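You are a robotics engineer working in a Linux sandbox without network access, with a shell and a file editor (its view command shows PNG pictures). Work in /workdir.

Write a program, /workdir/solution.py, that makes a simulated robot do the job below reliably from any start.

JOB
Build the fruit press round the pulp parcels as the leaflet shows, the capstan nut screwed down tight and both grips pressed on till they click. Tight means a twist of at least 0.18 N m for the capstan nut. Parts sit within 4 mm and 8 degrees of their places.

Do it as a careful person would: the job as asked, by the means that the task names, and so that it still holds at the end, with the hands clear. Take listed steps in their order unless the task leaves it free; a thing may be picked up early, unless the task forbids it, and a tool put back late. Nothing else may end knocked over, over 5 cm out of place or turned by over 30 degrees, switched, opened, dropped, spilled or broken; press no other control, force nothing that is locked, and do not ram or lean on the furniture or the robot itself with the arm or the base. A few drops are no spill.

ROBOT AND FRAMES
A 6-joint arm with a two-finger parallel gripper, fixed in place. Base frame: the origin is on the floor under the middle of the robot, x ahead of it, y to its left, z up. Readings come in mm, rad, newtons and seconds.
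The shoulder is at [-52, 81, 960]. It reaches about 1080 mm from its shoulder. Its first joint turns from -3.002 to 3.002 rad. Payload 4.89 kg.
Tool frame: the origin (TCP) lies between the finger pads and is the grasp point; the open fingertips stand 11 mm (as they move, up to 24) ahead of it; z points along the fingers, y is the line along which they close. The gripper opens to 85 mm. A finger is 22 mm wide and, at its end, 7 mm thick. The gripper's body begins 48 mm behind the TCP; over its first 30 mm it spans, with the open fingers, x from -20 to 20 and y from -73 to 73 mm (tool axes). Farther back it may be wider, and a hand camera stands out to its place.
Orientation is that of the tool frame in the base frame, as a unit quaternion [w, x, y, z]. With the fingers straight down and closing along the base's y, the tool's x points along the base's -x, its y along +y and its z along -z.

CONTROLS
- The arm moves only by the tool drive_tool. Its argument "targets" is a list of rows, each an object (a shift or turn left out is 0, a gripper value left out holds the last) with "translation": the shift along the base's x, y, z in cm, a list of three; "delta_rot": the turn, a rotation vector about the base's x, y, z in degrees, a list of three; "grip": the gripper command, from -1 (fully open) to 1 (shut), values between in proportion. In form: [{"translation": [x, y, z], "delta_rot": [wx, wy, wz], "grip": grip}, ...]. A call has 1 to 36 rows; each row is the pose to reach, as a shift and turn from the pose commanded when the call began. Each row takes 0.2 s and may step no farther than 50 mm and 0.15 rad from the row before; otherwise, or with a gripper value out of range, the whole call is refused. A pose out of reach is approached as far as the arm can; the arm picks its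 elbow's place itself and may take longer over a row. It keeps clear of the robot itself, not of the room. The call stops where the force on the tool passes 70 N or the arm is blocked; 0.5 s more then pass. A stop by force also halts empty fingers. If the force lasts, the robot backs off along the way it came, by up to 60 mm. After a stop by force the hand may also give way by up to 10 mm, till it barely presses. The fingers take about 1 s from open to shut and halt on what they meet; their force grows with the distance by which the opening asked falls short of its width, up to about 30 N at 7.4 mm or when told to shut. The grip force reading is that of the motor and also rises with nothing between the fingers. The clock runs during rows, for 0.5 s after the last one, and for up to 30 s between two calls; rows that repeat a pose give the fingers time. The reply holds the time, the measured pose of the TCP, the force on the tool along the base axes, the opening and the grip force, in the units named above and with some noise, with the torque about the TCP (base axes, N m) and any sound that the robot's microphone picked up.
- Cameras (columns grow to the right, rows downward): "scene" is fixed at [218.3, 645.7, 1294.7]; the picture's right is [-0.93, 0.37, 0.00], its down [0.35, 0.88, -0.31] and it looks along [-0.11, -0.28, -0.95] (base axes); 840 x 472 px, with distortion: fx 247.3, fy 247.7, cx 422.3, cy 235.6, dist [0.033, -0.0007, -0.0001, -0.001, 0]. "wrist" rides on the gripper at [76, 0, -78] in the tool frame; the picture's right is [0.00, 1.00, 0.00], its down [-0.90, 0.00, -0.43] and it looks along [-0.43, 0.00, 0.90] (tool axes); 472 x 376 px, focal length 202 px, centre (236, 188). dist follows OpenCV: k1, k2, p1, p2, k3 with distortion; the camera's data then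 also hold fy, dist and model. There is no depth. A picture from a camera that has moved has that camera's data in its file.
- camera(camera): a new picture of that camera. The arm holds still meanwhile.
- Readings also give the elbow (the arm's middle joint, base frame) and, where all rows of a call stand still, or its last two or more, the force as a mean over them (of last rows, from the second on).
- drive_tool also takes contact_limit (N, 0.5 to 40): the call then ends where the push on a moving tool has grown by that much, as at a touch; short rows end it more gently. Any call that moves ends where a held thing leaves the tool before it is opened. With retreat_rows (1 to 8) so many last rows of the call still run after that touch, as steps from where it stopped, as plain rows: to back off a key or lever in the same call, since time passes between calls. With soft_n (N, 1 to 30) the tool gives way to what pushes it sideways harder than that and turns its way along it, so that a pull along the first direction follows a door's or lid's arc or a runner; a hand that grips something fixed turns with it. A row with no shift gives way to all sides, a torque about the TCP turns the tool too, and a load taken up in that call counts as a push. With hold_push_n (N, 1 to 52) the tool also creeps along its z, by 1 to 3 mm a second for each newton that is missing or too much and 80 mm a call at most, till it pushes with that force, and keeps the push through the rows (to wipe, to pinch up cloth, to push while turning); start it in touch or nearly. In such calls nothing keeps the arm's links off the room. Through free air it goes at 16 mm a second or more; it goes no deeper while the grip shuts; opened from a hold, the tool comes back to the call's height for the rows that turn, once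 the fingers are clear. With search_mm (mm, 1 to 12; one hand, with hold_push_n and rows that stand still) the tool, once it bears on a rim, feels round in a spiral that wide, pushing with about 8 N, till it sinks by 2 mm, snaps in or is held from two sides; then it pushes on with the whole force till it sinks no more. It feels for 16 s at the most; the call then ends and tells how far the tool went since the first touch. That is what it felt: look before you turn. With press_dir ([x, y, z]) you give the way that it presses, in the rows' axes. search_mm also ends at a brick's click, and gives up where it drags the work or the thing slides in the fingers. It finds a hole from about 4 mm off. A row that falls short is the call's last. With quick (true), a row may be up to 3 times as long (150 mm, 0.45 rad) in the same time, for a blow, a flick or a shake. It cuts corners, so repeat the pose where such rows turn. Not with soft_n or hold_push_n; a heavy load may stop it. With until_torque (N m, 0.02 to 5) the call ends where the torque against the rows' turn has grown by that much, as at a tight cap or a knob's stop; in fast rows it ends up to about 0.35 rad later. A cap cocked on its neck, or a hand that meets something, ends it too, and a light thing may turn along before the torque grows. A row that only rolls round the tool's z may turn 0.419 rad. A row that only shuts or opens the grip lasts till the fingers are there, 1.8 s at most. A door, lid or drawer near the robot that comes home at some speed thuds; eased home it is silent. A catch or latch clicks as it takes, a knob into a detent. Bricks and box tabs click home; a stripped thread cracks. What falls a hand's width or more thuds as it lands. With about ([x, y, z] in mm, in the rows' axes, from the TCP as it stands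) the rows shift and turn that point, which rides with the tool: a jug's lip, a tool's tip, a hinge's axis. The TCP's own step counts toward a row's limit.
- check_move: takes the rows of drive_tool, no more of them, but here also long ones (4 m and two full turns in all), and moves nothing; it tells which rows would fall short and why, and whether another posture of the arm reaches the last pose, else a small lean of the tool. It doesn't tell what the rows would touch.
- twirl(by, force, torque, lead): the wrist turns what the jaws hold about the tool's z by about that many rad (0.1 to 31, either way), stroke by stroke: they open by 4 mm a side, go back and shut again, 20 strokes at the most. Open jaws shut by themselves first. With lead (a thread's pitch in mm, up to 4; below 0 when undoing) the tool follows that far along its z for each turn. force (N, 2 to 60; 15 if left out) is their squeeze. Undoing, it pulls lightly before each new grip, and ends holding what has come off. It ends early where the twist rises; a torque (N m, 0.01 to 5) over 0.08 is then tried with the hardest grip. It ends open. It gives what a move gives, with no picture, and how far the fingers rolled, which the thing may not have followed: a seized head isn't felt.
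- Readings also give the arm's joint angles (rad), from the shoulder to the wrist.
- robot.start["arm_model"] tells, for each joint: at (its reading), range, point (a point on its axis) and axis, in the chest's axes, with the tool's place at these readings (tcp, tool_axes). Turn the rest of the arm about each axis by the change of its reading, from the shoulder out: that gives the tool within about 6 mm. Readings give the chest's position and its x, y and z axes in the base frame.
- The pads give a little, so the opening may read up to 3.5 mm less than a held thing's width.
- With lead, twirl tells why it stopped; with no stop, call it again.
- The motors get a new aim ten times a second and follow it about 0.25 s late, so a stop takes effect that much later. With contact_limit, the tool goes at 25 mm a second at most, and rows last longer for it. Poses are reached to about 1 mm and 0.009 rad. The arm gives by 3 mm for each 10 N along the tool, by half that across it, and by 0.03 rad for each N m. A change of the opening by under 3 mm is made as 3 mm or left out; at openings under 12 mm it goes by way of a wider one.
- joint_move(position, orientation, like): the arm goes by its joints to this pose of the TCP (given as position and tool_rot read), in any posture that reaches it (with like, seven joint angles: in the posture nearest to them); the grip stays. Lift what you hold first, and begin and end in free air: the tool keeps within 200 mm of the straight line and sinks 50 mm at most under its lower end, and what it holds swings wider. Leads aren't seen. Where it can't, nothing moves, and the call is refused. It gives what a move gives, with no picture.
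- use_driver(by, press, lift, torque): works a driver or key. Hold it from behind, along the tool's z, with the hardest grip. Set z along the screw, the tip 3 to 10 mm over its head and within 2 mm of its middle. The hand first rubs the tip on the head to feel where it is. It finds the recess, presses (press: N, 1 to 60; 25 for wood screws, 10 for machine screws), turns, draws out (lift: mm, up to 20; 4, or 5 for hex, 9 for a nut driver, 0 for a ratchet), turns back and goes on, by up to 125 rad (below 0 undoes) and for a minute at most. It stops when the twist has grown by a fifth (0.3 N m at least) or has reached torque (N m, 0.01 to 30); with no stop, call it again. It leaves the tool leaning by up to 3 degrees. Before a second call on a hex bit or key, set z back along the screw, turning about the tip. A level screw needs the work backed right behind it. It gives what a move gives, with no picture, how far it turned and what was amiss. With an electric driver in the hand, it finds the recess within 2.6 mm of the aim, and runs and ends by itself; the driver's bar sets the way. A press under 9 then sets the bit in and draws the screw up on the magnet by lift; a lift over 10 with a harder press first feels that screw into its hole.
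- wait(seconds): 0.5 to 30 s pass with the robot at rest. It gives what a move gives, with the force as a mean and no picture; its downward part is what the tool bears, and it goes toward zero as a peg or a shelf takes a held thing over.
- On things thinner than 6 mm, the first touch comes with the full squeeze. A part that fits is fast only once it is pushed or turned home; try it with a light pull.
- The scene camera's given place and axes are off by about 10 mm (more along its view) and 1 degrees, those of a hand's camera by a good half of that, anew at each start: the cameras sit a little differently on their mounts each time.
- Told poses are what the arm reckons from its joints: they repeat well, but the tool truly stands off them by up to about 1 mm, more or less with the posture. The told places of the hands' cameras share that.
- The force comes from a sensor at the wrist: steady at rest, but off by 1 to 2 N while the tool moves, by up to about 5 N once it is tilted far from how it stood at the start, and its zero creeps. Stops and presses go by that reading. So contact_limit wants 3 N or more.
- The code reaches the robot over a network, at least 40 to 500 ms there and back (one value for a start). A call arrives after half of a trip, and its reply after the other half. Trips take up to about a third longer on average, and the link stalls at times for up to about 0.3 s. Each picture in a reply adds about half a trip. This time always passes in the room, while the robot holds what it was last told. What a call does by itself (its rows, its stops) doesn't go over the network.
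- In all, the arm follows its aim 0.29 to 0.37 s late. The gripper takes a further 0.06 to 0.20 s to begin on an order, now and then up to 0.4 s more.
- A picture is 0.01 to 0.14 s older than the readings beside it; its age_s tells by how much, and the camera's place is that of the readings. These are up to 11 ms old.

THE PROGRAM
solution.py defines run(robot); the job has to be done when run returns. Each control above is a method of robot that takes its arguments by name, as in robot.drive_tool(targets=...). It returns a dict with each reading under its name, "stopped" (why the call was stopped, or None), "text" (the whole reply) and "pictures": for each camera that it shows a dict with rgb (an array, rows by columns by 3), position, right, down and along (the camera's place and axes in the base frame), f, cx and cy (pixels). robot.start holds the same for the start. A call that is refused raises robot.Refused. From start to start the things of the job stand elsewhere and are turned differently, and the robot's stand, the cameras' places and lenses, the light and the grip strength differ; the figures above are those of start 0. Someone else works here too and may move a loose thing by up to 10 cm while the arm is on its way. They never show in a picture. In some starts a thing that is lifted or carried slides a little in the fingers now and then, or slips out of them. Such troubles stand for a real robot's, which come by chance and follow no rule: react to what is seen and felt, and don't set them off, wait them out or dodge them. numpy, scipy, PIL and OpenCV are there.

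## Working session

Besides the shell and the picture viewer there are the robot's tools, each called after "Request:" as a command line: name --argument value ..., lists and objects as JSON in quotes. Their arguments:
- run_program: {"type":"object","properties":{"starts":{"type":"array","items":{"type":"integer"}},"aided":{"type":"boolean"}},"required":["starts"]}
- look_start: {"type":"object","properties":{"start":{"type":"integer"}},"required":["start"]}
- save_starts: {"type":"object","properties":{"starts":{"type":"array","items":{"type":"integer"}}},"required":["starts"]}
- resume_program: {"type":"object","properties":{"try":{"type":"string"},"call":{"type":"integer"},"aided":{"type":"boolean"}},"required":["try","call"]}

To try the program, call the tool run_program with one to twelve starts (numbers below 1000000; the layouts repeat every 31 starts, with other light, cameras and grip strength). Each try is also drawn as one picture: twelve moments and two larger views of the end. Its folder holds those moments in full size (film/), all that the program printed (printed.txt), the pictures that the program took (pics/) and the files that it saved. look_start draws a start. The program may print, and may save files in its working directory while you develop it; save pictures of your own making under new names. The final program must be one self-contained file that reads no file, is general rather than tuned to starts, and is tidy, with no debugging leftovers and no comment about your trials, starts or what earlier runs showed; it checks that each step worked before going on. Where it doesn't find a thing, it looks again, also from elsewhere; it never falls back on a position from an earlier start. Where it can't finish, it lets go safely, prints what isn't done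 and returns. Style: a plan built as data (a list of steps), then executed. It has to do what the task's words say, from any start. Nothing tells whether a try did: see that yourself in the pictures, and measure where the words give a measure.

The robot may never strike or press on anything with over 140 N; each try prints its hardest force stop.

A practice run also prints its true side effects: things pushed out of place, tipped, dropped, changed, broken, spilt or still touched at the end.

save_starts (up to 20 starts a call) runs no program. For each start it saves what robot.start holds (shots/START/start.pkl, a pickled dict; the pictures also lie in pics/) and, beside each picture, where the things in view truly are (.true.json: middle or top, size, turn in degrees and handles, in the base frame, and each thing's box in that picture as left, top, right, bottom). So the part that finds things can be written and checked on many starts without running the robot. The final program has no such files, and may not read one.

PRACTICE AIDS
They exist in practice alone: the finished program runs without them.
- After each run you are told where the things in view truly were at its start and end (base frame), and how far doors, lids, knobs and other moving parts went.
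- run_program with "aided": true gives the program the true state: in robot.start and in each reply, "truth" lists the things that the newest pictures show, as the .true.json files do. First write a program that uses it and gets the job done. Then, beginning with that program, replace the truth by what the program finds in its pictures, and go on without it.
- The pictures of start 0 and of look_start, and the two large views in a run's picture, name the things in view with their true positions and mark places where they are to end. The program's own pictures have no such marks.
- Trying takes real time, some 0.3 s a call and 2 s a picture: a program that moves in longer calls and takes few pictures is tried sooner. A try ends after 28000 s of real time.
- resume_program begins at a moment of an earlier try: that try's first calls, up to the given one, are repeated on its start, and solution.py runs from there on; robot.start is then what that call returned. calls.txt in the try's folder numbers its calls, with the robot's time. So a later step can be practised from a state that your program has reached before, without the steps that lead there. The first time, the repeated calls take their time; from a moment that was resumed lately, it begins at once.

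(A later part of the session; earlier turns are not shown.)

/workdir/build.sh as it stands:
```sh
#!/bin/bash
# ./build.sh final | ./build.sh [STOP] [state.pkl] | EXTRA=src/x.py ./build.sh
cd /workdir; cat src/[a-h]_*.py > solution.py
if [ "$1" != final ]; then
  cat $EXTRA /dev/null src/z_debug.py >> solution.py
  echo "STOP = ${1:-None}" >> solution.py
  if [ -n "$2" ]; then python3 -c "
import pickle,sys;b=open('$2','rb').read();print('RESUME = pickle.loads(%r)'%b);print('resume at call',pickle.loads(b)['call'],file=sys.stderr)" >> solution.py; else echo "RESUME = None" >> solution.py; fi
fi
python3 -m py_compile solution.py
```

```bash
cd /workdir && cat src/g_scene.py
```

```text
# ---------------------------------------------------------------- what the robot knows of the table

LOOSE_KINDS = ["disc", "rack", "plate", "nut"] + 2 * ["parcel", "half", "board", "block", "grip"]
TABLE_GUESS = 740.0
# The camera's yaw, elevation and distance for each picture that the pan is measured from.
PAN_VIEWS = [(0, 45, 290), (-80, 62, 260), (-160, 75, 260), (0, 88, 260), (140, 72, 260), (70, 58, 260)]


class Scene:
    """The press, the loose parts and the obstacles, kept up to date from the wrist camera."""

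    def __init__(self, arm):
        self.arm, self.finder = arm, Finder(TABLE_GUESS, np.zeros(2))
        self.press, self.loose, self.obstacles, self.lost = [], [], [], []
        self.held, self.hold = None, None
        self.area = self.footprint = None
        self.press_astray, self.searches = False, 0

    @property
    def axis(self):
        """The pan's pose, which is the frame of the whole press."""
        return self.press[0].pose

    def things(self, without=None):
        return [thing for thing in self.press + self.loose + self.obstacles if thing not in (without, self.held)]

    def room(self, without=None):
        return Room(self.finder.table, self.area, self.footprint, self.things(without))

    def bulk(self, opening):
        if self.held is None:
            return hand_bulk(round(opening))
        return Bulk(hand_solids(opening) + [apply(self.hold, self.held.shape.corners)])

    def go(self, goal, opening=None, high=False):
        """Travels clear of everything to the goal."""
        bulk = self.bulk(max(self.arm.opening, opening or 0))
        way = self.room().route(self.arm.aim, goal, bulk, self.held is not None and not high)
        if opening is not None and opening > self.arm.opening + 3:
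            self.arm.move(way.pop(0))
        self.arm.move(*way, opening=opening, step=45.0 if self.held is None else 32.0)

    def overlook(self, point, aside=0.0, near=250.0, steep=68):
        """Takes a picture of the point from above."""
        room, bulk = self.room(), self.bulk(85.0)
        distances = near, near + 70, near + 150
        for distance, elevation, yaw in itertools.product(distances, (steep, 55, 45), (0, 30, -30, 70, -70)):
            pose = self.arm.aimed_at(point, bearing(point) + aside + yaw * DEG, elevation * DEG, distance)
            if Posture(pose).possible and room.gaps(pose, bulk).min() > 15 and room.arm_is_clear(pose):
                self.go(pose, None if self.held else 85.0)
                return self.arm.look()
        return self.overlook(point + (SHOULDER - point) * (0.06, 0.06, 0), aside, near, steep)

    # The press

    def over_press(self, point):
        return norm(point[:2] - self.axis[:2, 3]) < 100 and point[2] > self.axis[2, 3] + FLOOR - 5

    def on_press(self, kind):
        return [thing for thing in self.press if thing.kind == kind]

    def add_to_press(self, thing, place):
        thing.place = place
        self.loose.remove(thing)
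        self.press.append(thing)

    def frame(self, carrier):
        """The frame for the places on the parts of this kind, which follows them where they sit a little off."""
        return mean_pose([thing.pose @ inverse(thing.place) for thing in self.on_press(carrier)])

    def free_places(self, kind):
        carrier, places, _, _ = SEATS[kind]
        places = [self.frame(carrier) @ place for place in places if self.on_press(carrier)]
        return [place for place in places if all(gap(thing.pose, place) > 15 for thing in self.on_press(kind))]

    def spot_pan(self):
        """Looks with both cameras, if need be again from close by the robot, until the pan shows; gives its rough pose."""
        arm, glance = self.arm, Finder(TABLE_GUESS, np.zeros(2))
        for angle in (None, 0, 40 * DEG, -40 * DEG):
            if angle is not None:
                arm.move(hand_pose(polar(angle, 430, 1200), angle, 30 * DEG), opening=85.0)
            for look in (arm.look_from_afar, arm.look):
                for rough in glance.find([look()], "pan", SHOULDER, FARTHEST, 3):
                    spot = rough.pose[:3, 3] + FLOOR * UP
                    arm.move(within_reach(arm.aimed_at(spot, bearing(spot), 72 * DEG, 370)), opening=85.0)
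                    view = arm.look()
                    self.finder = Finder(TABLE_GUESS, table_tint(view))
                    for pan in self.finder.find([view], "pan", spot, 150, 1):
                        return pan.pose
        raise Trouble("the pan was not found")

    def measure_pan(self, rough):
        """Looks at the pan from all round, which also tells how the camera sits; gives the pictures."""
        centre, views = rough[:3, 3] + 86 * UP, []
        for yaw, elevation, distance in PAN_VIEWS:
            self.arm.move(within_reach(self.arm.aimed_at(centre, bearing(centre) + yaw * DEG, elevation * DEG, distance)))
            views.append(self.arm.look())

        def calibrate(kind, pose, error, reaches):
            def scene(x):
                return [(view, view.told @ error @ twist(x[:6]), SHAPES[kind], nudged(pose, *x[6:]), ()) for view in views]
            x, agreement, _ = fit_edges(scene, (6, 6, 6, 0.01, 0.01, 0.01, 10, 10, 4, 0.05), reaches)
            return nudged(pose, *x[6:]), error @ twist(x[:6]), agreement

        pose, error, _ = calibrate("bowl", rough, np.eye(4), (18, 15, 12, 10, 8, 6, 4, 3, 2))
        self.finder = Finder(pose[2, 3], np.median([table_tint(view) for view in views], 0))
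        spout = apply(pose, [prism(arc(radius, -90, 267, 120), 57) for radius in (106, 112, 118)])
        redness = self.finder.at_points(views, "pan", spout).mean(0)
        pose = pose @ turn(z=3 * DEG * sum(np.roll(redness, k) for k in range(-2, 3)).argmax())
        pose, self.arm.mount_error, agreement = calibrate("pan", pose, error, (6, 4, 3, 2, 1.5, 1.5))
        if agreement < 0.5:
            raise Setback("the pan could not be measured")
        self.finder.table, self.press = pose[2, 3], [Thing("pan", pose)]
        return views

    def refit_press(self, view, spread=(1.5, 1.5, 0.4, 0.015), reaches=(4, 2.5, 1.5)):
        """Corrects the poses of the press and of each part on it from a picture; tells whether it may still be there."""
        load = [(self.held.shape, view.tool @ self.hold)] if self.held else []

        def poses(x):
            change, own = nudged(self.axis, *x[:4]) @ inverse(self.axis), np.r_[0, 0, 0, x[4:]].reshape(-1, 3)
            return [nudged(change @ thing.pose, dx, dy, 0, yaw) for thing, (dx, dy, yaw) in zip(self.press, own)]

        def scene(x):
            placed = [(thing.shape, pose) for thing, pose in zip(self.press, poses(x))]
            return [(view, view.camera, *entry, [other for other in placed if other is not entry] + load) for entry in placed]

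        x, agreement, count = fit_edges(scene, spread + (0.5, 0.5, 0.015) * (len(self.press) - 1), reaches)
        if agreement > 0.3:
            for thing, pose in zip(self.press, poses(x)):
                thing.pose = pose
        return agreement > 0.22 or count < 100

    def follow_press(self):
        """Finds the press again after it has been moved."""
        for aside in np.array([0, 60, -60]) * DEG:
            view = self.overlook(self.axis[:3, 3] + FLOOR * UP, aside, 370)
            if self.refit_press(view):
                self.press_astray = False
                return
            for pan in self.finder.find([view], "pan", self.axis[:3, 3], 150, 1):
                turned = wrap(4 * (heading(pan.pose) - heading(self.axis))) / 4
                change = nudged(self.axis, *(pan.pose - self.axis)[:2, 3], 0, turned) @ inverse(self.axis)
                for thing in self.press:
                    thing.pose = change @ thing.pose
                self.refit_press(view, (6, 6, 0.4, 0.1), (10, 7, 4, 2.5, 1.5))
        raise Setback("the press was not found again")

    def refit_on_press(self, view, thing, starts=None, spread=(2.0, 2.0, 1.5, 0.04)):
        """Measures a part on the press; tells how well it fits the picture."""
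        others = screens(self.things(thing))
        pose, agreement, _ = max((refine([view], thing.kind, start, spread, (6, 4, 2.5, 1.5), others)
                                  for start in starts or [thing.pose]), key=lambda fit: fit[1])
        if agreement > 0.35:
            thing.pose = pose
        return agreement

    def refit_nut(self, view, nut):
        """Finds how the nut is turned and how high it stands on the spindle."""
        starts = [self.axis @ shift(z=nut.pose[2, 3] - self.axis[2, 3]) @ turn(z=yaw * DEG) for yaw in range(0, 180, 9)]
        return self.refit_on_press(view, nut, starts, (0.7, 0.7, 3.0, 0.15)) > 0.35

    # The loose parts

    def survey_views(self, rings):
        ahead, views = bearing(self.axis[:3, 3]), []
        for radius, tilt, angles in rings:
            for angle in np.clip(ahead + np.array(angles) * DEG, *SWING):
                pose = within_reach(hand_pose(polar(angle, radius, self.finder.table + 295), angle, tilt * DEG))
                self.go(pose, 85.0)
                views.append(self.arm.look())
        return views

    def take_stock(self, pan_views):
        """Finds the leaflet and all loose parts."""
        self.area = faces_of(arc(1200))
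        views = self.survey_views(((640, -8, (38, 19, 0, -19, -38)), (860, -2, (-38, -19, 0, 19, 38))))
        self.finder.find_top(views, self.axis[:3, 3])
        leaflet = self.finder.find_leaflet(views + pan_views, self.axis)
        self.obstacles = [leaflet] if leaflet else []
        found = self.pick_out(views, LOOSE_KINDS)
        if sum(thing.score > 0.8 for thing in found) < len(LOOSE_KINDS):
            views += self.survey_views(((750, 0, (48, 28, 9, -9, -28, -45)), (540, -14, (-35, 0, 35))))
            found = self.pick_out(views, LOOSE_KINDS)
        # A part that is still missing may lie next to one of its own colour.
        self.loose = list(found)
        missing = list((Counter(LOOSE_KINDS) - Counter(thing.kind for thing in found)).elements())
        for view, kind in itertools.product(views, set(missing)):
            self.finder.blank_out(view, kind, self.things())
        found += [thing for thing in self.pick_out(views, missing) if thing.score > 0.8]
        self.loose = [thing for thing in found if thing.kind != "rack"]
        for rack in [thing for thing in found if thing.kind == "rack"]:
            self.obstacles.append(Thing("holder", rack.pose))
            self.loose += [Thing("staple", rack.pose @ seat) for seat in RACK_SEATS]
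        outlines = [apply(thing.pose, thing.shape.corners) for thing in found] + [apply(self.axis, ring(85, 0))]
        self.footprint = faces_of(np.vstack(outlines)[:, :2])
        self.area = faces_of(np.array([thing.middle for thing in found + self.press] + [SHOULDER])[:, :2])

    def pick_out(self, views, wanted, centre=None, span=700, without=None):
        centre = self.axis[:3, 3] if centre is None else centre
        candidates = [thing for kind in sorted(set(wanted)) for thing in self.finder.find(views, kind, centre, span)]
        return choose(candidates, wanted, self.things(without))

    def recheck(self, view, thing):
        """Fits a loose part to a new picture; tells whether it may still be there."""
        others = screens(other for other in self.things(thing) if gap(other.pose, thing.pose) < 260)
        standing = thing.lean < 0.02
        spread = (5, 5, 0.5, 0.1) if standing else (2, 2, 0.5, 0.06, 0.03, 0.03)
        starts = [thing.pose] + [thing.pose @ change for change in LOOKALIKES.get(thing.kind, ()) if standing]
        fits = [refine([view], thing.kind, start, spread, (8, 5, 3, 2, 1.5), others) for start in starts]
        pose, agreement, count = max(fits, key=lambda fit: fit[1] + 0.02 * (fit is fits[0]))
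        seen = agreement > (0.35 if self.finder.contrast(view, thing.kind, pose) > 0.5 else 0.45)
        if seen:
            thing.pose = pose
        return seen or count < 20 or agreement > (0.15 if thing.confirmed else 1.0 if standing else 0.3)

    def watch_neighbours(self, view, thing):
        """Follows up the parts round this one that are plainly no longer where they were."""
        def gone(part):
            shown, showable = (len(view.visible(part.shape, part.pose, screens(some))) for some in (self.things(part), ()))
            return (self.finder.best_views([view], part.kind, part.middle) and shown > 0.6 * showable
                    and self.finder.contrast(view, part.kind, part.pose) < 0.2)

        for other in self.loose:
            if other is not thing and other.kind != "staple" and gap(other.pose, thing.pose) < 230 and gone(other):
                for seen in self.pick_out([view], [other.kind], other.middle, 130, other):
                    if seen.score > 0.85 and norm(seen.middle - other.middle) < 130:
                        other.pose = seen.pose

    def mislay(self, thing):
        """Notes that the part has to be found anew."""
        for things in (self.press, self.loose):
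            if thing in things:
                things.remove(thing)
                self.lost.append(thing)

    def parts(self, kind):
        """The loose parts of a kind that may be taken next; any that are missing are looked for first."""
        if self.press_astray:
            self.follow_press()
        while self.lost:
            self.seek(self.lost[0].kind, [self.lost[0].pose])
            self.lost.pop(0)
        if not any(thing.kind == kind for thing in self.loose):
            self.seek(kind)
        things = [thing for thing in self.loose if thing.kind == kind]
        return [thing for thing in things if self.over_press(thing.middle)] or things

    def likely_places(self, kind, point):
        """The seats near the point, on the press or in the holder, that such a part may have dropped into."""
        seats = [thing.pose @ seat for thing in self.obstacles if (thing.kind, kind) == ("holder", "staple")
                 for seat in RACK_SEATS]
        seats = [seat for seat in seats if all(gap(thing.pose, seat) > 15 for thing in self.loose)]
        return [place for place in seats + self.free_places(kind) if norm(place[:2, 3] - point[:2]) < 150]

    def views_round(self, point, near, angles):
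        """Pictures of a point from these angles aside and above; one beside the press is looked at from outside."""
        x, y, _ = self.axis[:3, 3] - point
        ahead, fan = (np.arctan2(y, x) - bearing(point), 0.6) if 65 < np.hypot(x, y) < 170 else (0, 1)
        return [self.overlook(point, ahead + fan * aside * DEG, near, steep) for aside, steep in angles]

    def look_for(self, kind, point, guesses=()):
        """The likeliest such part round the point, from three pictures and, if they leave a doubt, three closer ones."""
        off_axis, turned = norm(point[:2] - self.axis[:2, 3]), (0, 25, -25)[self.searches % 3]
        point, self.searches = np.array([*point[:2], self.finder.table + (100 if off_axis < 100 else 20)]), self.searches + 1
        views = self.views_round(point, 290, ((turned, 68), (turned + 75, 55), (turned - 75, 55)))
        if off_axis < 200:
            self.refit_press(views[0])
        thing = self.finder.find_fallen(views, kind, point, 240, self.things(), [*guesses, *self.likely_places(kind, point)])
        if thing.score > 0.3 and (thing.score < 0.9 or norm(thing.middle[:2] - point[:2]) > 110):
            views = self.views_round(thing.middle, 230, ((0, 80), (110, 58), (-110, 58)))
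            closer = self.finder.find_fallen(views, kind, thing.middle, 70, self.things(), [thing.pose])
            thing = closer if closer.score > thing.score - 0.1 else thing
        return thing, views[0]

    def hiding_places(self, kind):
        """Places all over the table that show the part's colour, then the places that the pan hides."""
        views = self.survey_views(((640, -8, (38, 13, -13, -38)), (860, -2, (-38, -13, 13, 38))))
        for view in views:
            self.finder.blank_out(view, kind, self.things())
        if kind == "disc":
            yield from (pose[:3, 3] for pose in self.finder.upturned_discs(views, self.axis[:3, 3], 700)[:2])
        spots = self.finder.likely_spots(views, kind, self.axis[:3, 3], 700, 12, (6, 20, 45))
        yield from spots[depth_outside([self.footprint], spots[:, :2]) < 150][:4]
        yield from apply(self.axis, prism(np.vstack([(0, 0), arc(120, 0, 270, 4)]), 0))

    def seek(self, kind, guesses=()):
        """Looks for a part round these poses, then all over the table, whichever way it lies."""
        finds = []
        for point in itertools.chain((apply(pose, SHAPES[kind].middle) for pose in guesses), self.hiding_places(kind)):
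            finds.append(self.look_for(kind, point, () if finds else guesses))
            thing, view = max(finds, key=lambda find: find[0].score)
            if thing.score > max(0.6, 0.84 - 0.04 * len(finds)):
                thing.confirmed = any(norm(thing.middle - apply(pose, thing.shape.middle)) < 4 for pose in guesses)
                self.loose.append(thing)
                self.watch_neighbours(view, thing)
                return
        raise Trouble(f"a {kind} was not found")

    # The part in the hand

    def refit_held(self, view):
        """Measures how the part sits in the fingers; tells whether it is there."""
        # The outline of a small part tells little, so it takes more to believe that it has moved.
        swivel, depth_doubt, margin = (0.08, 6.0, 0.18) if self.held.shape.radius < 35 else (0.03, 2.5, 0.0)

        def fit(hold, reaches, depth=3.0, pitch=0.1):
            def moved(x):
                return SIGHT @ twist(x) @ inverse(SIGHT) @ hold
            x, agreement, _ = fit_edges(lambda x: [(view, view.camera, self.held.shape, view.tool @ moved(x), ())],
                                        (3, 0.6, depth, swivel, pitch, swivel), reaches)
            return agreement, moved(x), x

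        def in_pads(hold):
            """How much deeper the part would reach into a pad than the pad gives."""
            across = between_pads(apply(hold, self.held.shape.skin), view.opening, 7)
            return (np.abs(across) - view.opening / 2 - 2).max(initial=0)

        agreement, hold, x = fit(self.hold, (7, 5, 3, 2, 1.5))
        if (np.abs(x[[0, 2, 4]]) < (1.5, depth_doubt, 0.05)).all():
            # It has not slid, so the grasp tells its distance and pitch better than the picture does.
            _, hold, _ = fit(self.hold, (4, 3, 2, 1.5), 0.35, 0.008)
        if agreement < 0.55:
            down = -view.tool[2, :3]
            changes = [shift(*drop * down) @ turn(y=pitch * DEG) for drop in (0, 7) for pitch in (0, 9, -9, 20, -20, 33, -33)]
            changes += [turn(*yaw * DEG * down) for yaw in SWIVELS]
            changes += [turn(*slant * DEG * unit(np.cross(LEFT, down))) for slant in SLANTS]
            changes += [turn(y=pitch * DEG) for pitch in (47, -47, 62, -62, 78, -78)]
            fits = [fit(PADS @ change @ inverse(PADS) @ self.hold, (14, 10, 7, 5, 3, 2, 1.5)) for change in changes]
            better, moved_hold, _ = max(fits, key=lambda entry: entry[0] - 0.1 * in_pads(entry[1]))
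            if better - 0.1 * in_pads(moved_hold) > agreement - 0.1 * in_pads(hold) + margin * (agreement > 0.4):
                agreement, hold = better, moved_hold
        if agreement > 0.4:
            self.hold = hold
        return agreement > 0.4
```

```bash
cd /workdir && cat src/z_debug.py && cat src/e_arm.py
```

```text
# ---- practice only
import os, pickle, sys, time
np.set_printoptions(suppress=True, linewidth=200, precision=1)
_D = dict(n=0, calls=0, robot=None, log=None, clock=0, truth=None, step=0, job=None)
def _log(*a):
    if _D['log'] is None: _D['log'] = open('log.txt', 'w')
    print('[%d %.0fs]' % (_D['calls'], _D['clock']), *a, file=_D['log'], flush=True)
class _R:
    def __init__(s, r): s.r = r; s.start = r.start; s.Refused = r.Refused
    def __getattr__(s, name):
        def call(**k):
            o = getattr(s.r, name)(**k); _D['calls'] += 1; _D['clock'] = o.get('clock', _D['clock'])
            _D['F'] = o['wrist_force'][2] if 'wrist_force' in o else _D.get('F')
            if o.get('truth'): _D['truth'] = o['truth']
            if name == 'camera': _PICS.append(burnt_out(o['pictures'][k['camera']]))
            known = ('clock', 'position', 'tool_rot', 'wrist_force', 'ft_torque', 'opening', 'grasp_force', 'joint', 'elbow', 'chest', 'truth', 'taken')
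            extra = [l for l in o['text'].split('\n') if not l.startswith(known)]
            if name != 'camera' and (extra or o['stopped'] or name != 'drive_tool' or len(k) > 1 or len(k['targets']) == 1):
                _log(' ', name, {a: b for a, b in k.items() if a != 'targets'}, 'z', o.get('position', [0] * 3)[2] if 'left the tool' not in o['text'] else o['position'], 'F', o.get('wrist_force'), 'T', o.get('ft_torque'), 'op', o.get('opening'), o.get('grasp_force'), '|'.join(extra)[:260].replace("the commanded pose now lies on the row's line as far as the tool got", ''))
            return o
        return call
def _draw(entries, tag):
    ims = []
    for v in list({id(e[0]): e[0] for e in entries}.values())[:1]:
        im = cv2.resize(v.rgb[..., ::-1], None, fx=2, fy=2, interpolation=cv2.INTER_CUBIC)
        for w, cam, S, T, others in entries:
            if w is v:
                for q in v.project(apply(T, S.points[v.visible(S, T, others)])) * 2 + .5: im[int(q[1]):int(q[1]) + 2, int(q[0]):int(q[0]) + 2] = (0, 255, 0)
        ims.append(im)
    os.makedirs('dbg', exist_ok=True); cv2.imwrite('dbg/%03d_%s.jpg' % (_D['calls'], tag), ims[0], [1, 92])
_fit = fit_edges
def fit_edges(scene, spread, reaches):
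    x, a, n = _fit(scene, spread, reaches); _D['last'] = (scene, x, a, n); _D['best'] = max(_D.get('best', 0), a); _D['fits'] = _D.get('fits', 0) + 1; return x, a, n
def _six(T): return '%s %s' % (T[:3, 3].round(1), (rotvec(T) / DEG).round(1))
def _wrap(cls, name, after):
    f = getattr(cls, name)
    def g(*a, **k):
        pre = after(None, None, *a, **k); r = f(*a, **k); after(r, [pre], *a, **k); return r
    setattr(cls, name, g)
def _held(r, pre, s, view):
    if pre is None: _D['best'] = _D['fits'] = 0; return s.hold
    _log('held', s.held.kind, r, _six(inverse(PADS) @ s.hold @ inverse(pre[0]) @ PADS), 'ag %.2f n %d fits %d' % (_D['best'], _D['last'][3], _D['fits']), 'op', s.arm.opening, 'Fz', _D.get('F')); _draw([(view, view.camera, s.held.shape, view.tool @ s.hold, ())], 'held')
def _press(r, pre, s, view, *a):
    if pre is None: return s.axis
    sc, x, a, n = _D['last']; _log('press', (x[:4] * [1, 1, 1, 57.3]).round(1), 'ag %.2f n %d' % (a, n), 'own', (np.abs(np.r_[0, 0, 0, x[4:]].reshape(-1, 3)).max(0) * [1, 1, 57.3]).round(1)); _draw(sc(0 * x), 'press')
def _on(r, pre, s, view, thing, *a):
    if pre is None: return thing.pose
    _log('onpress', thing.kind, 'ag %.2f n %d' % (r, _D['last'][3]), _six(inverse(s.axis) @ thing.pose), 'moved', (thing.pose - pre[0])[:3, 3].round(1)); _draw([(view, view.camera, thing.shape, thing.pose, screens(s.things(thing)))], 'on')
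_wrap(Scene, 'refit_on_press', _on)
def _init(s, *a): Exception.__init__(s, *a); _log('!!!!!', type(s).__name__, *a)
Trouble.__init__ = _init
def _low(r, pre, s, place):
    if pre is None: return inverse(s.scene.axis) @ place
    _log('lowered', s.scene.held.kind, (s.arm.tool @ s.scene.hold - s.scene.frame(SEATS[s.scene.held.kind].carrier) @ r)[:3, 3].round(1))
_wrap(Job, 'lower_into', _low)
def _re(r, pre, s, view, thing):
    if pre is None: return thing.pose
    _log('recheck', thing.kind, r, _six(inverse(pre[0]) @ thing.pose), 'ag %.2f' % refine([view], thing.kind, thing.pose, (1, 1, .1, .01), (1.5,))[1], 'at', thing.middle.round()); _draw([(view, view.camera, thing.shape, thing.pose, ())], 'recheck')
def _mv(r, pre, s, kind):
    if pre is None: return time.process_time()
    m = r; T = m.source @ m.grasp
    more = 'w %.0f back %s%s -> %s tilt %.0f lean %.0f' % (m.width, m.back.round(), '' if m.out is m.back else ' out %s' % m.out.round(), 'press' if s.scene.over_press(m.target[:3, 3]) else m.target[:3, 3].round(), np.arccos(-(m.target @ m.grasp)[2, 2]) / DEG, Thing(m.thing.kind, m.target).lean / DEG)
    _log('move', m.thing.kind, 'lean %.0f cost %.1f tilt %.0f cam %s' % (m.thing.lean / DEG, m.cost, np.arccos(-T[2, 2]) / DEG, 'low' if T[2, 0] < 1e-6 else 'high'), more, 'at', m.thing.middle.round(), 'r %.0f cpu %.1f' % (distance_out(m.thing.middle), time.process_time() - pre[0]))
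def _stock(r, pre, s, *a):
    if pre is None: return time.process_time()
    _log('pan', _six(s.axis), 'mount', _six(s.arm.mount_error), 'stock', *['%s %.2f' % (t.kind, t.score) for t in s.loose + s.obstacles], 'cpu %.0f' % (time.process_time() - pre[0]))
def _say(name):
    def f(r, pre, s, *a, **k):
        if pre is not None: _log(name, *[x for x in a if isinstance(x, (str, float, int))], '->', r if isinstance(r, (bool, float, int, type(None), np.bool_)) else '')
    return f
_wrap(Scene, 'refit_held', _held); _wrap(Scene, 'refit_press', _press); _wrap(Scene, 'recheck', _re); _wrap(Job, 'choose_move', _mv); _wrap(Scene, 'take_stock', _stock)
for _c, _n in ((Scene, 'seek'), (Scene, 'follow_press'), (Job, 'put_back'), (Job, 'recover'), (Job, 'put_down'), (Job, 'sits_right')): _wrap(_c, _n, _say(_n))
def _ff(r, pre, s, views, kind, *a):
    if pre is None: return time.process_time()
    _log('fallen', kind, 'score %.2f lean %.0f bottom %.1f at' % (r.score, r.lean / DEG, r.bottom - s.table), r.middle.round(), 'up', r.pose[2, :3].round(1), 'cpu %.0f' % (time.process_time() - pre[0]))
    if r.score: _draw([(v, v.camera, r.shape, r.pose, ()) for v in views], 'fallen')
_wrap(Finder, 'find_fallen', _ff)
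_look = Arm.look; _VM = {}
_PICS = []
def _look2(s):
    _PICS.clear(); v = _look(s); sc = _D['job'].scene if _D['job'] else None
    for _n in range(_D['calls'] - len(_PICS), _D['calls']): _VM[_n + 1] = dict(skip=True)
    _c = _D['calls'] - len(_PICS) + 1 + int(np.argmin(_PICS)); _PICS.clear()
    _VM[_c] = dict(tool=v.tool, opening=v.opening, hold=sc and sc.hold, held=sc and sc.held and sc.held.kind, things=sc and {k: [(t.kind, t.pose) for t in getattr(sc, k)] for k in ('press', 'loose', 'obstacles')})
    pickle.dump(_VM, open('views.pkl', 'wb')); return v
Arm.look = _look2
def _state(job):
    s = job.scene; f = lambda L: [(t.kind, t.pose) for t in L]
    return dict(places=[t.place for t in s.press], press=f(s.press), loose=f(s.loose), obstacles=f(s.obstacles), area=s.area, footprint=s.footprint, table=s.finder.table, tint=s.finder.tint, top=s.finder.top, mounts=job.arm.mounts, err=job.arm.mount_error, aim=job.arm.aim)
def _restore(job, d):
    s = job.scene; s.area, s.footprint, s.finder = d['area'], d['footprint'], Finder(d['table'], d['tint'])
    s.finder.top = d['top']
    for k in ('press', 'loose', 'obstacles'): setattr(s, k, [Thing(*t) for t in d[k]])
    for t, p in zip(s.press, d.get('places', ())): t.place = p
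    job.arm.mounts, job.arm.mount_error, job.arm.aim, job.arm.doubt = d['mounts'], d['err'], d['aim'], .2
_rec = Job.recover
def _rec2(s):
    import traceback
    if sys.exc_info()[0] and not issubclass(sys.exc_info()[0], Trouble): _log('!!!!! EXC', traceback.format_exc())
    return _rec(s)
Job.recover = _rec2
_run = run
def run(robot):
    global PLAN
    R = _R(robot); t0 = time.time(); first = 0
    def stepper(i, name, action):
        def f(job, *a):
            _D['job'] = job; _D['stepname'] = name
            if RESUME and i == RESUME['step'] and not job.scene.press: _restore(job, RESUME)
            _log('=====', i, name, 'real %.0f cpu %.0f' % (time.time() - t0, time.process_time())); action(job, *a)
            R.wait(seconds=0.5); os.makedirs('state', exist_ok=True); pickle.dump(dict(_state(job), step=i + 1, call=_D['calls']), open('state/%02d.pkl' % (i + 1), 'wb'))
        return f
    PLAN = [(n, stepper(i, n, f), *a) for i, (n, f, *a) in enumerate(PLAN)][RESUME['step'] if RESUME else 0:STOP]
    if RESUME:
        _D['calls'] = RESUME['call']; R.start = dict(robot.start, pictures=robot.camera(camera='wrist')['pictures']); _D['calls'] += 1
    _run(R); _log('end real %.0f cpu %.0f' % (time.time() - t0, time.process_time()))


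# ---------------------------------------------------------------- the arm

SHOULDER = np.array([60.0, 0.0, 960.0])
UPPER_ARM, FOREARM, WRIST_SIDE, WRIST_LINK, TOOL_LENGTH = 425.0, 392.0, 134.0, 100.0, 242.0
ROLL_LIMIT, FARTHEST, CARRYING_LEAN = 2.92, 1150.0, 9 * DEG
# The bearings between which the arm stays clear of the robot's stand.
SWING = -94 * DEG, 108 * DEG
FINGERS_DOWN = turn(y=np.pi)


class Trouble(Exception):
    """A step can't be done."""


class Setback(Trouble):
    """Something went wrong that another go may mend."""


def wrist_axes(position, pointing):
    """The wrist's centre, the axis of the lifting joints and the wrist's middle link, for a TCP and finger direction."""
    centre = position - TOOL_LENGTH * pointing
    x, y, _ = centre - SHOULDER
    swivel = np.arctan2(y, x) - np.arcsin(min(1.0, WRIST_SIDE / np.hypot(x, y)))
    side = np.array([-np.sin(swivel), np.cos(swivel), 0.0])
    link = np.cross(pointing, side)
    return centre, side, link / norm(link)


class Posture:
    """How the arm stands, elbow up, with the tool at a pose."""

    def __init__(self, tool):
        centre, side, link = wrist_axes(tool[:3, 3], tool[:3, 2])
        wrist = centre - WRIST_LINK * link - WRIST_SIDE * side
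        span = norm(wrist - SHOULDER)
        self.roll = np.arctan2(np.cross(-link, tool[:3, 0]) @ tool[:3, 2], -link @ tool[:3, 0])
        self.slack = UPPER_ARM + FOREARM - span
        self.possible = self.slack > 2.5 and span > 235 and abs(self.roll) < ROLL_LIMIT and abs(tool[:3, 2] @ side) < 0.86
        out = (wrist - SHOULDER) / span
        ahead = (span ** 2 + UPPER_ARM ** 2 - FOREARM ** 2) / (2 * span)
        elbow = SHOULDER + ahead * out + np.sqrt(max(0.0, UPPER_ARM ** 2 - ahead ** 2)) * np.cross(out, side)
        corner = wrist + WRIST_SIDE * side
        self.links = [(elbow + 3 * side, wrist + 3 * side, 65), (wrist, corner, 44), (corner - 30 * link, centre, 43),
                      (elbow, elbow + 150 * side, 70)]


def bearing(point):
    return np.arctan2(point[1] - SHOULDER[1], point[0] - SHOULDER[0])


def distance_out(point):
    return norm(np.asarray(point)[:2] - SHOULDER[:2])


def polar(angle, radius, z):
    return np.array([SHOULDER[0] + radius * np.cos(angle), radius * np.sin(angle), z])


def hand_pose(point, yaw, tilt=0.0):
    """The tool at a point, its camera on the side away from yaw, its fingers tilted towards yaw."""
    return shift(*point) @ turn(z=yaw) @ turn(y=-tilt) @ FINGERS_DOWN


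def raised(pose, by):
    return shift(z=by) @ pose


def within_reach(pose, lean=0.0):
    """The pose, its fingers leant outwards by up to this angle and then drawn in, as far as the arm's reach asks."""
    for _ in range(16):
        lack = 2.7 - Posture(pose).slack
        if lack < 0.1:
            break
        out, angle = unit((pose[:3, 3] - SHOULDER) * (1, 1, 0)), min(lean, lack / TOOL_LENGTH)
        pose = (about(pose[:3, 3], turn(*angle * np.cross(out, UP))) if angle else shift(*-lack * out)) @ pose
        lean -= angle
    return pose


def path(start, end, step=45.0):
    """Poses from start to end that swing round the robot and keep the last joint within its range."""
    ends = [np.array([bearing(pose[:3, 3]), distance_out(pose[:3, 3]), pose[2, 3], *pose[:3, 2], Posture(pose).roll])
            for pose in (start, end)]

    def at(share):
        blend = ends[0] + share * (ends[1] - ends[0])
        pose = shift(*polar(*blend[:3]))
        pointing = blend[3:6] / norm(blend[3:6])
        link = wrist_axes(pose[:3, 3], pointing)[2]
        pose[:3, :3] = np.c_[-link, np.cross(link, pointing), pointing]
        return within_reach(pose @ turn(z=blend[6]))

    probes = [at(share) for share in np.linspace(0, 1, 9)]
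    rows = 8 * max(max(norm(a[:3, 3] - b[:3, 3]) / step, norm(rotvec(inverse(a) @ b)) / 0.125)
                   for a, b in zip(probes, probes[1:]))
    count = max(1, int(np.ceil(rows)))
    return [at((i + 1) / count) for i in range(count)]


class Arm:
    """The robot's controls in terms of poses, with the latest readings."""

    def __init__(self, robot):
        self.robot = robot
        self.mount_error, self.clicks, self.dropped = np.eye(4), 0, False
        self.read(robot.start)
        self.aim, self.doubt, self.asked_opening = self.tool, 1.0, self.opening
        self.mounts = [inverse(self.tool) @ View(robot.start["pictures"]["wrist"], self.tool, self.opening).told]

    def read(self, reply):
        w, x, y, z = reply["tool_rot"]
        self.tool = shift(*reply["position"])
        self.tool[:3, :3] = Rotation.from_quat([x, y, z, w]).as_matrix()
        text = reply.get("text", "")
        self.opening, self.fell_short = reply["opening"], "out of reach" in text
        self.stopped = reply.get("stopped") or ("the arm leant on something" if "leant on" in text else None)
        self.clicks += bool(re.search(r"heard:.*(snap|click)", text))
        self.dropped |= "left the tool" in (self.stopped or "")

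    @property
    def gripping(self):
        return self.opening > self.asked_opening + 2.5

    @property
    def mount(self):
        """The camera's told pose in the tool frame, averaged to get rid of the readings' rounding."""
        return mean_pose(self.mounts)

    def look(self):
        """Takes a picture, and up to two more if it is burnt out."""
        pictures = []
        while len(pictures) < 3 and all(burnt_out(picture) > 0.16 for picture in pictures):
            pictures.append(self.robot.camera(camera="wrist")["pictures"]["wrist"])
        view = View(min(pictures, key=burnt_out), self.tool, self.opening)
        if len(self.mounts) < 20:
            self.mounts.append(inverse(self.tool) @ view.told)
        self.tool = view.tool = view.told @ inverse(self.mount)
        view.camera = view.told @ self.mount_error
        return view

    def look_from_afar(self):
        """Takes a picture with the fixed camera."""
        return View(self.robot.camera(camera="scene")["pictures"]["scene"], self.tool, self.opening)

    def follow(self, poses, opening=None, **options):
        """Drives through the poses; tells whether it got to the last one."""
        for first in range(0, len(poses), 36):
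            batch = poses[first:first + 36]
            rows = [{"translation": ((pose[:3, 3] - self.aim[:3, 3]) / 10).tolist(),
                     "delta_rot": (rotvec(pose @ inverse(self.aim)) / DEG).tolist()} for pose in batch]
            if opening is not None:
                rows[0]["grip"], self.asked_opening = float(np.clip(1 - opening / 42.5, -1, 1)), opening
            try:
                self.read(self.robot.drive_tool(targets=rows, **options))
            except self.robot.Refused as refusal:
                raise Setback(f"a move was refused: {refusal}") from refusal
            if self.fell_short and not near(self.tool, batch[-1], 15, 0.2):
                self.stopped = self.stopped or "a pose was out of reach"
            if self.stopped:
                self.forget_aim(batch[0] if norm(rotvec(inverse(batch[0]) @ batch[-1])) < 0.02 else self.tool)
                return False
            self.aim = batch[-1]
            if self.fell_short:
                self.forget_aim()
        return True

    def forget_aim(self, turned_like=None):
        """After a stop, takes the measured place for the commanded one."""
        self.aim, self.doubt = (self.tool if turned_like is None else turned_like).copy(), 4.0
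        self.aim[:3, 3] = self.tool[:3, 3]

    def move(self, *targets, opening=None, step=45.0):
        """Goes through free air to each target in turn."""
        poses = [self.aim]
        for target in targets:
            poses += path(poses[-1], target, step)
        if not self.follow(poses[1:], opening):
            raise Setback("the arm was stopped: " + self.stopped)
        gain = max(0.15, self.doubt / (self.doubt + 1))
        offset = inverse(self.aim) @ self.tool
        self.aim, self.doubt = self.aim @ twist(gain * np.r_[offset[:3, 3], rotvec(offset)]), gain

    def feel(self, target, limit, slow_start=0.0, slow_end=6.0):
        """Goes straight to the target, slowest at both ends; tells whether something pushed back on the way."""
        start, length = self.aim, norm(target[:3, 3] - self.aim[:3, 3])
        change, done, poses = rotvec(target @ inverse(start)), 0.0, []
        while done < length or not poses:
            done += 1.5 if done < slow_start or done > length - slow_end - 5 else 5.0
            share = min(1.0, done / max(length, 1e-6))
            poses.append(turn(*share * change) @ start)
            poses[-1][:3, 3] = start[:3, 3] + share * (target[:3, 3] - start[:3, 3])
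        return not self.follow(poses, contact_limit=limit)

    def press_down(self, force, **options):
        """Bears down with this force for a second, or for as long as a search takes."""
        before = self.aim
        self.follow([before] * 5, hold_push_n=force, press_dir=[0, 0, -1], **options)
        self.forget_aim(before)

    def twirl(self, **options):
        """Turns what is between the fingers; tells whether it got tight."""
        self.read(self.robot.twirl(**options))
        self.asked_opening = self.opening
        self.forget_aim()
        return "torque" in (self.stopped or "")

    def set_opening(self, opening):
        self.follow([self.aim], opening)

    def rest(self):
        self.read(self.robot.wait(seconds=0.5))

    def aimed_at(self, point, yaw, elevation, distance):
        """The tool pose from which the camera looks at the point, towards yaw and down by the elevation."""
        camera = shift(*point) @ turn(z=yaw) @ turn(y=elevation + np.pi / 2) @ turn(z=np.pi / 2) @ shift(z=-distance)
        return camera @ inverse(self.mount)
```

```bash
cd /workdir && ./build.sh final && wc solution.py && grep -nE "open\(|pickle|practice|STOP|RESUME|_log" solution.py; tail -15 solution.py; cp solution.py solution_final_a.py
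```

```text
  2371  15270 125097 solution.py
    ("check that the nut is still tight", Job.check_nut),
]


def run(robot):
    job = Job(robot)
    for number, (_, action, *arguments) in enumerate(PLAN):
        try:
            job.persist(action, *arguments)
        except (Trouble, robot.Refused) as trouble:
            job.recover()
            print("Stopped:", trouble)
            print("Not done:", "; ".join(step[0] for step in PLAN[number:]))
            return
    print("The press is built.")
```

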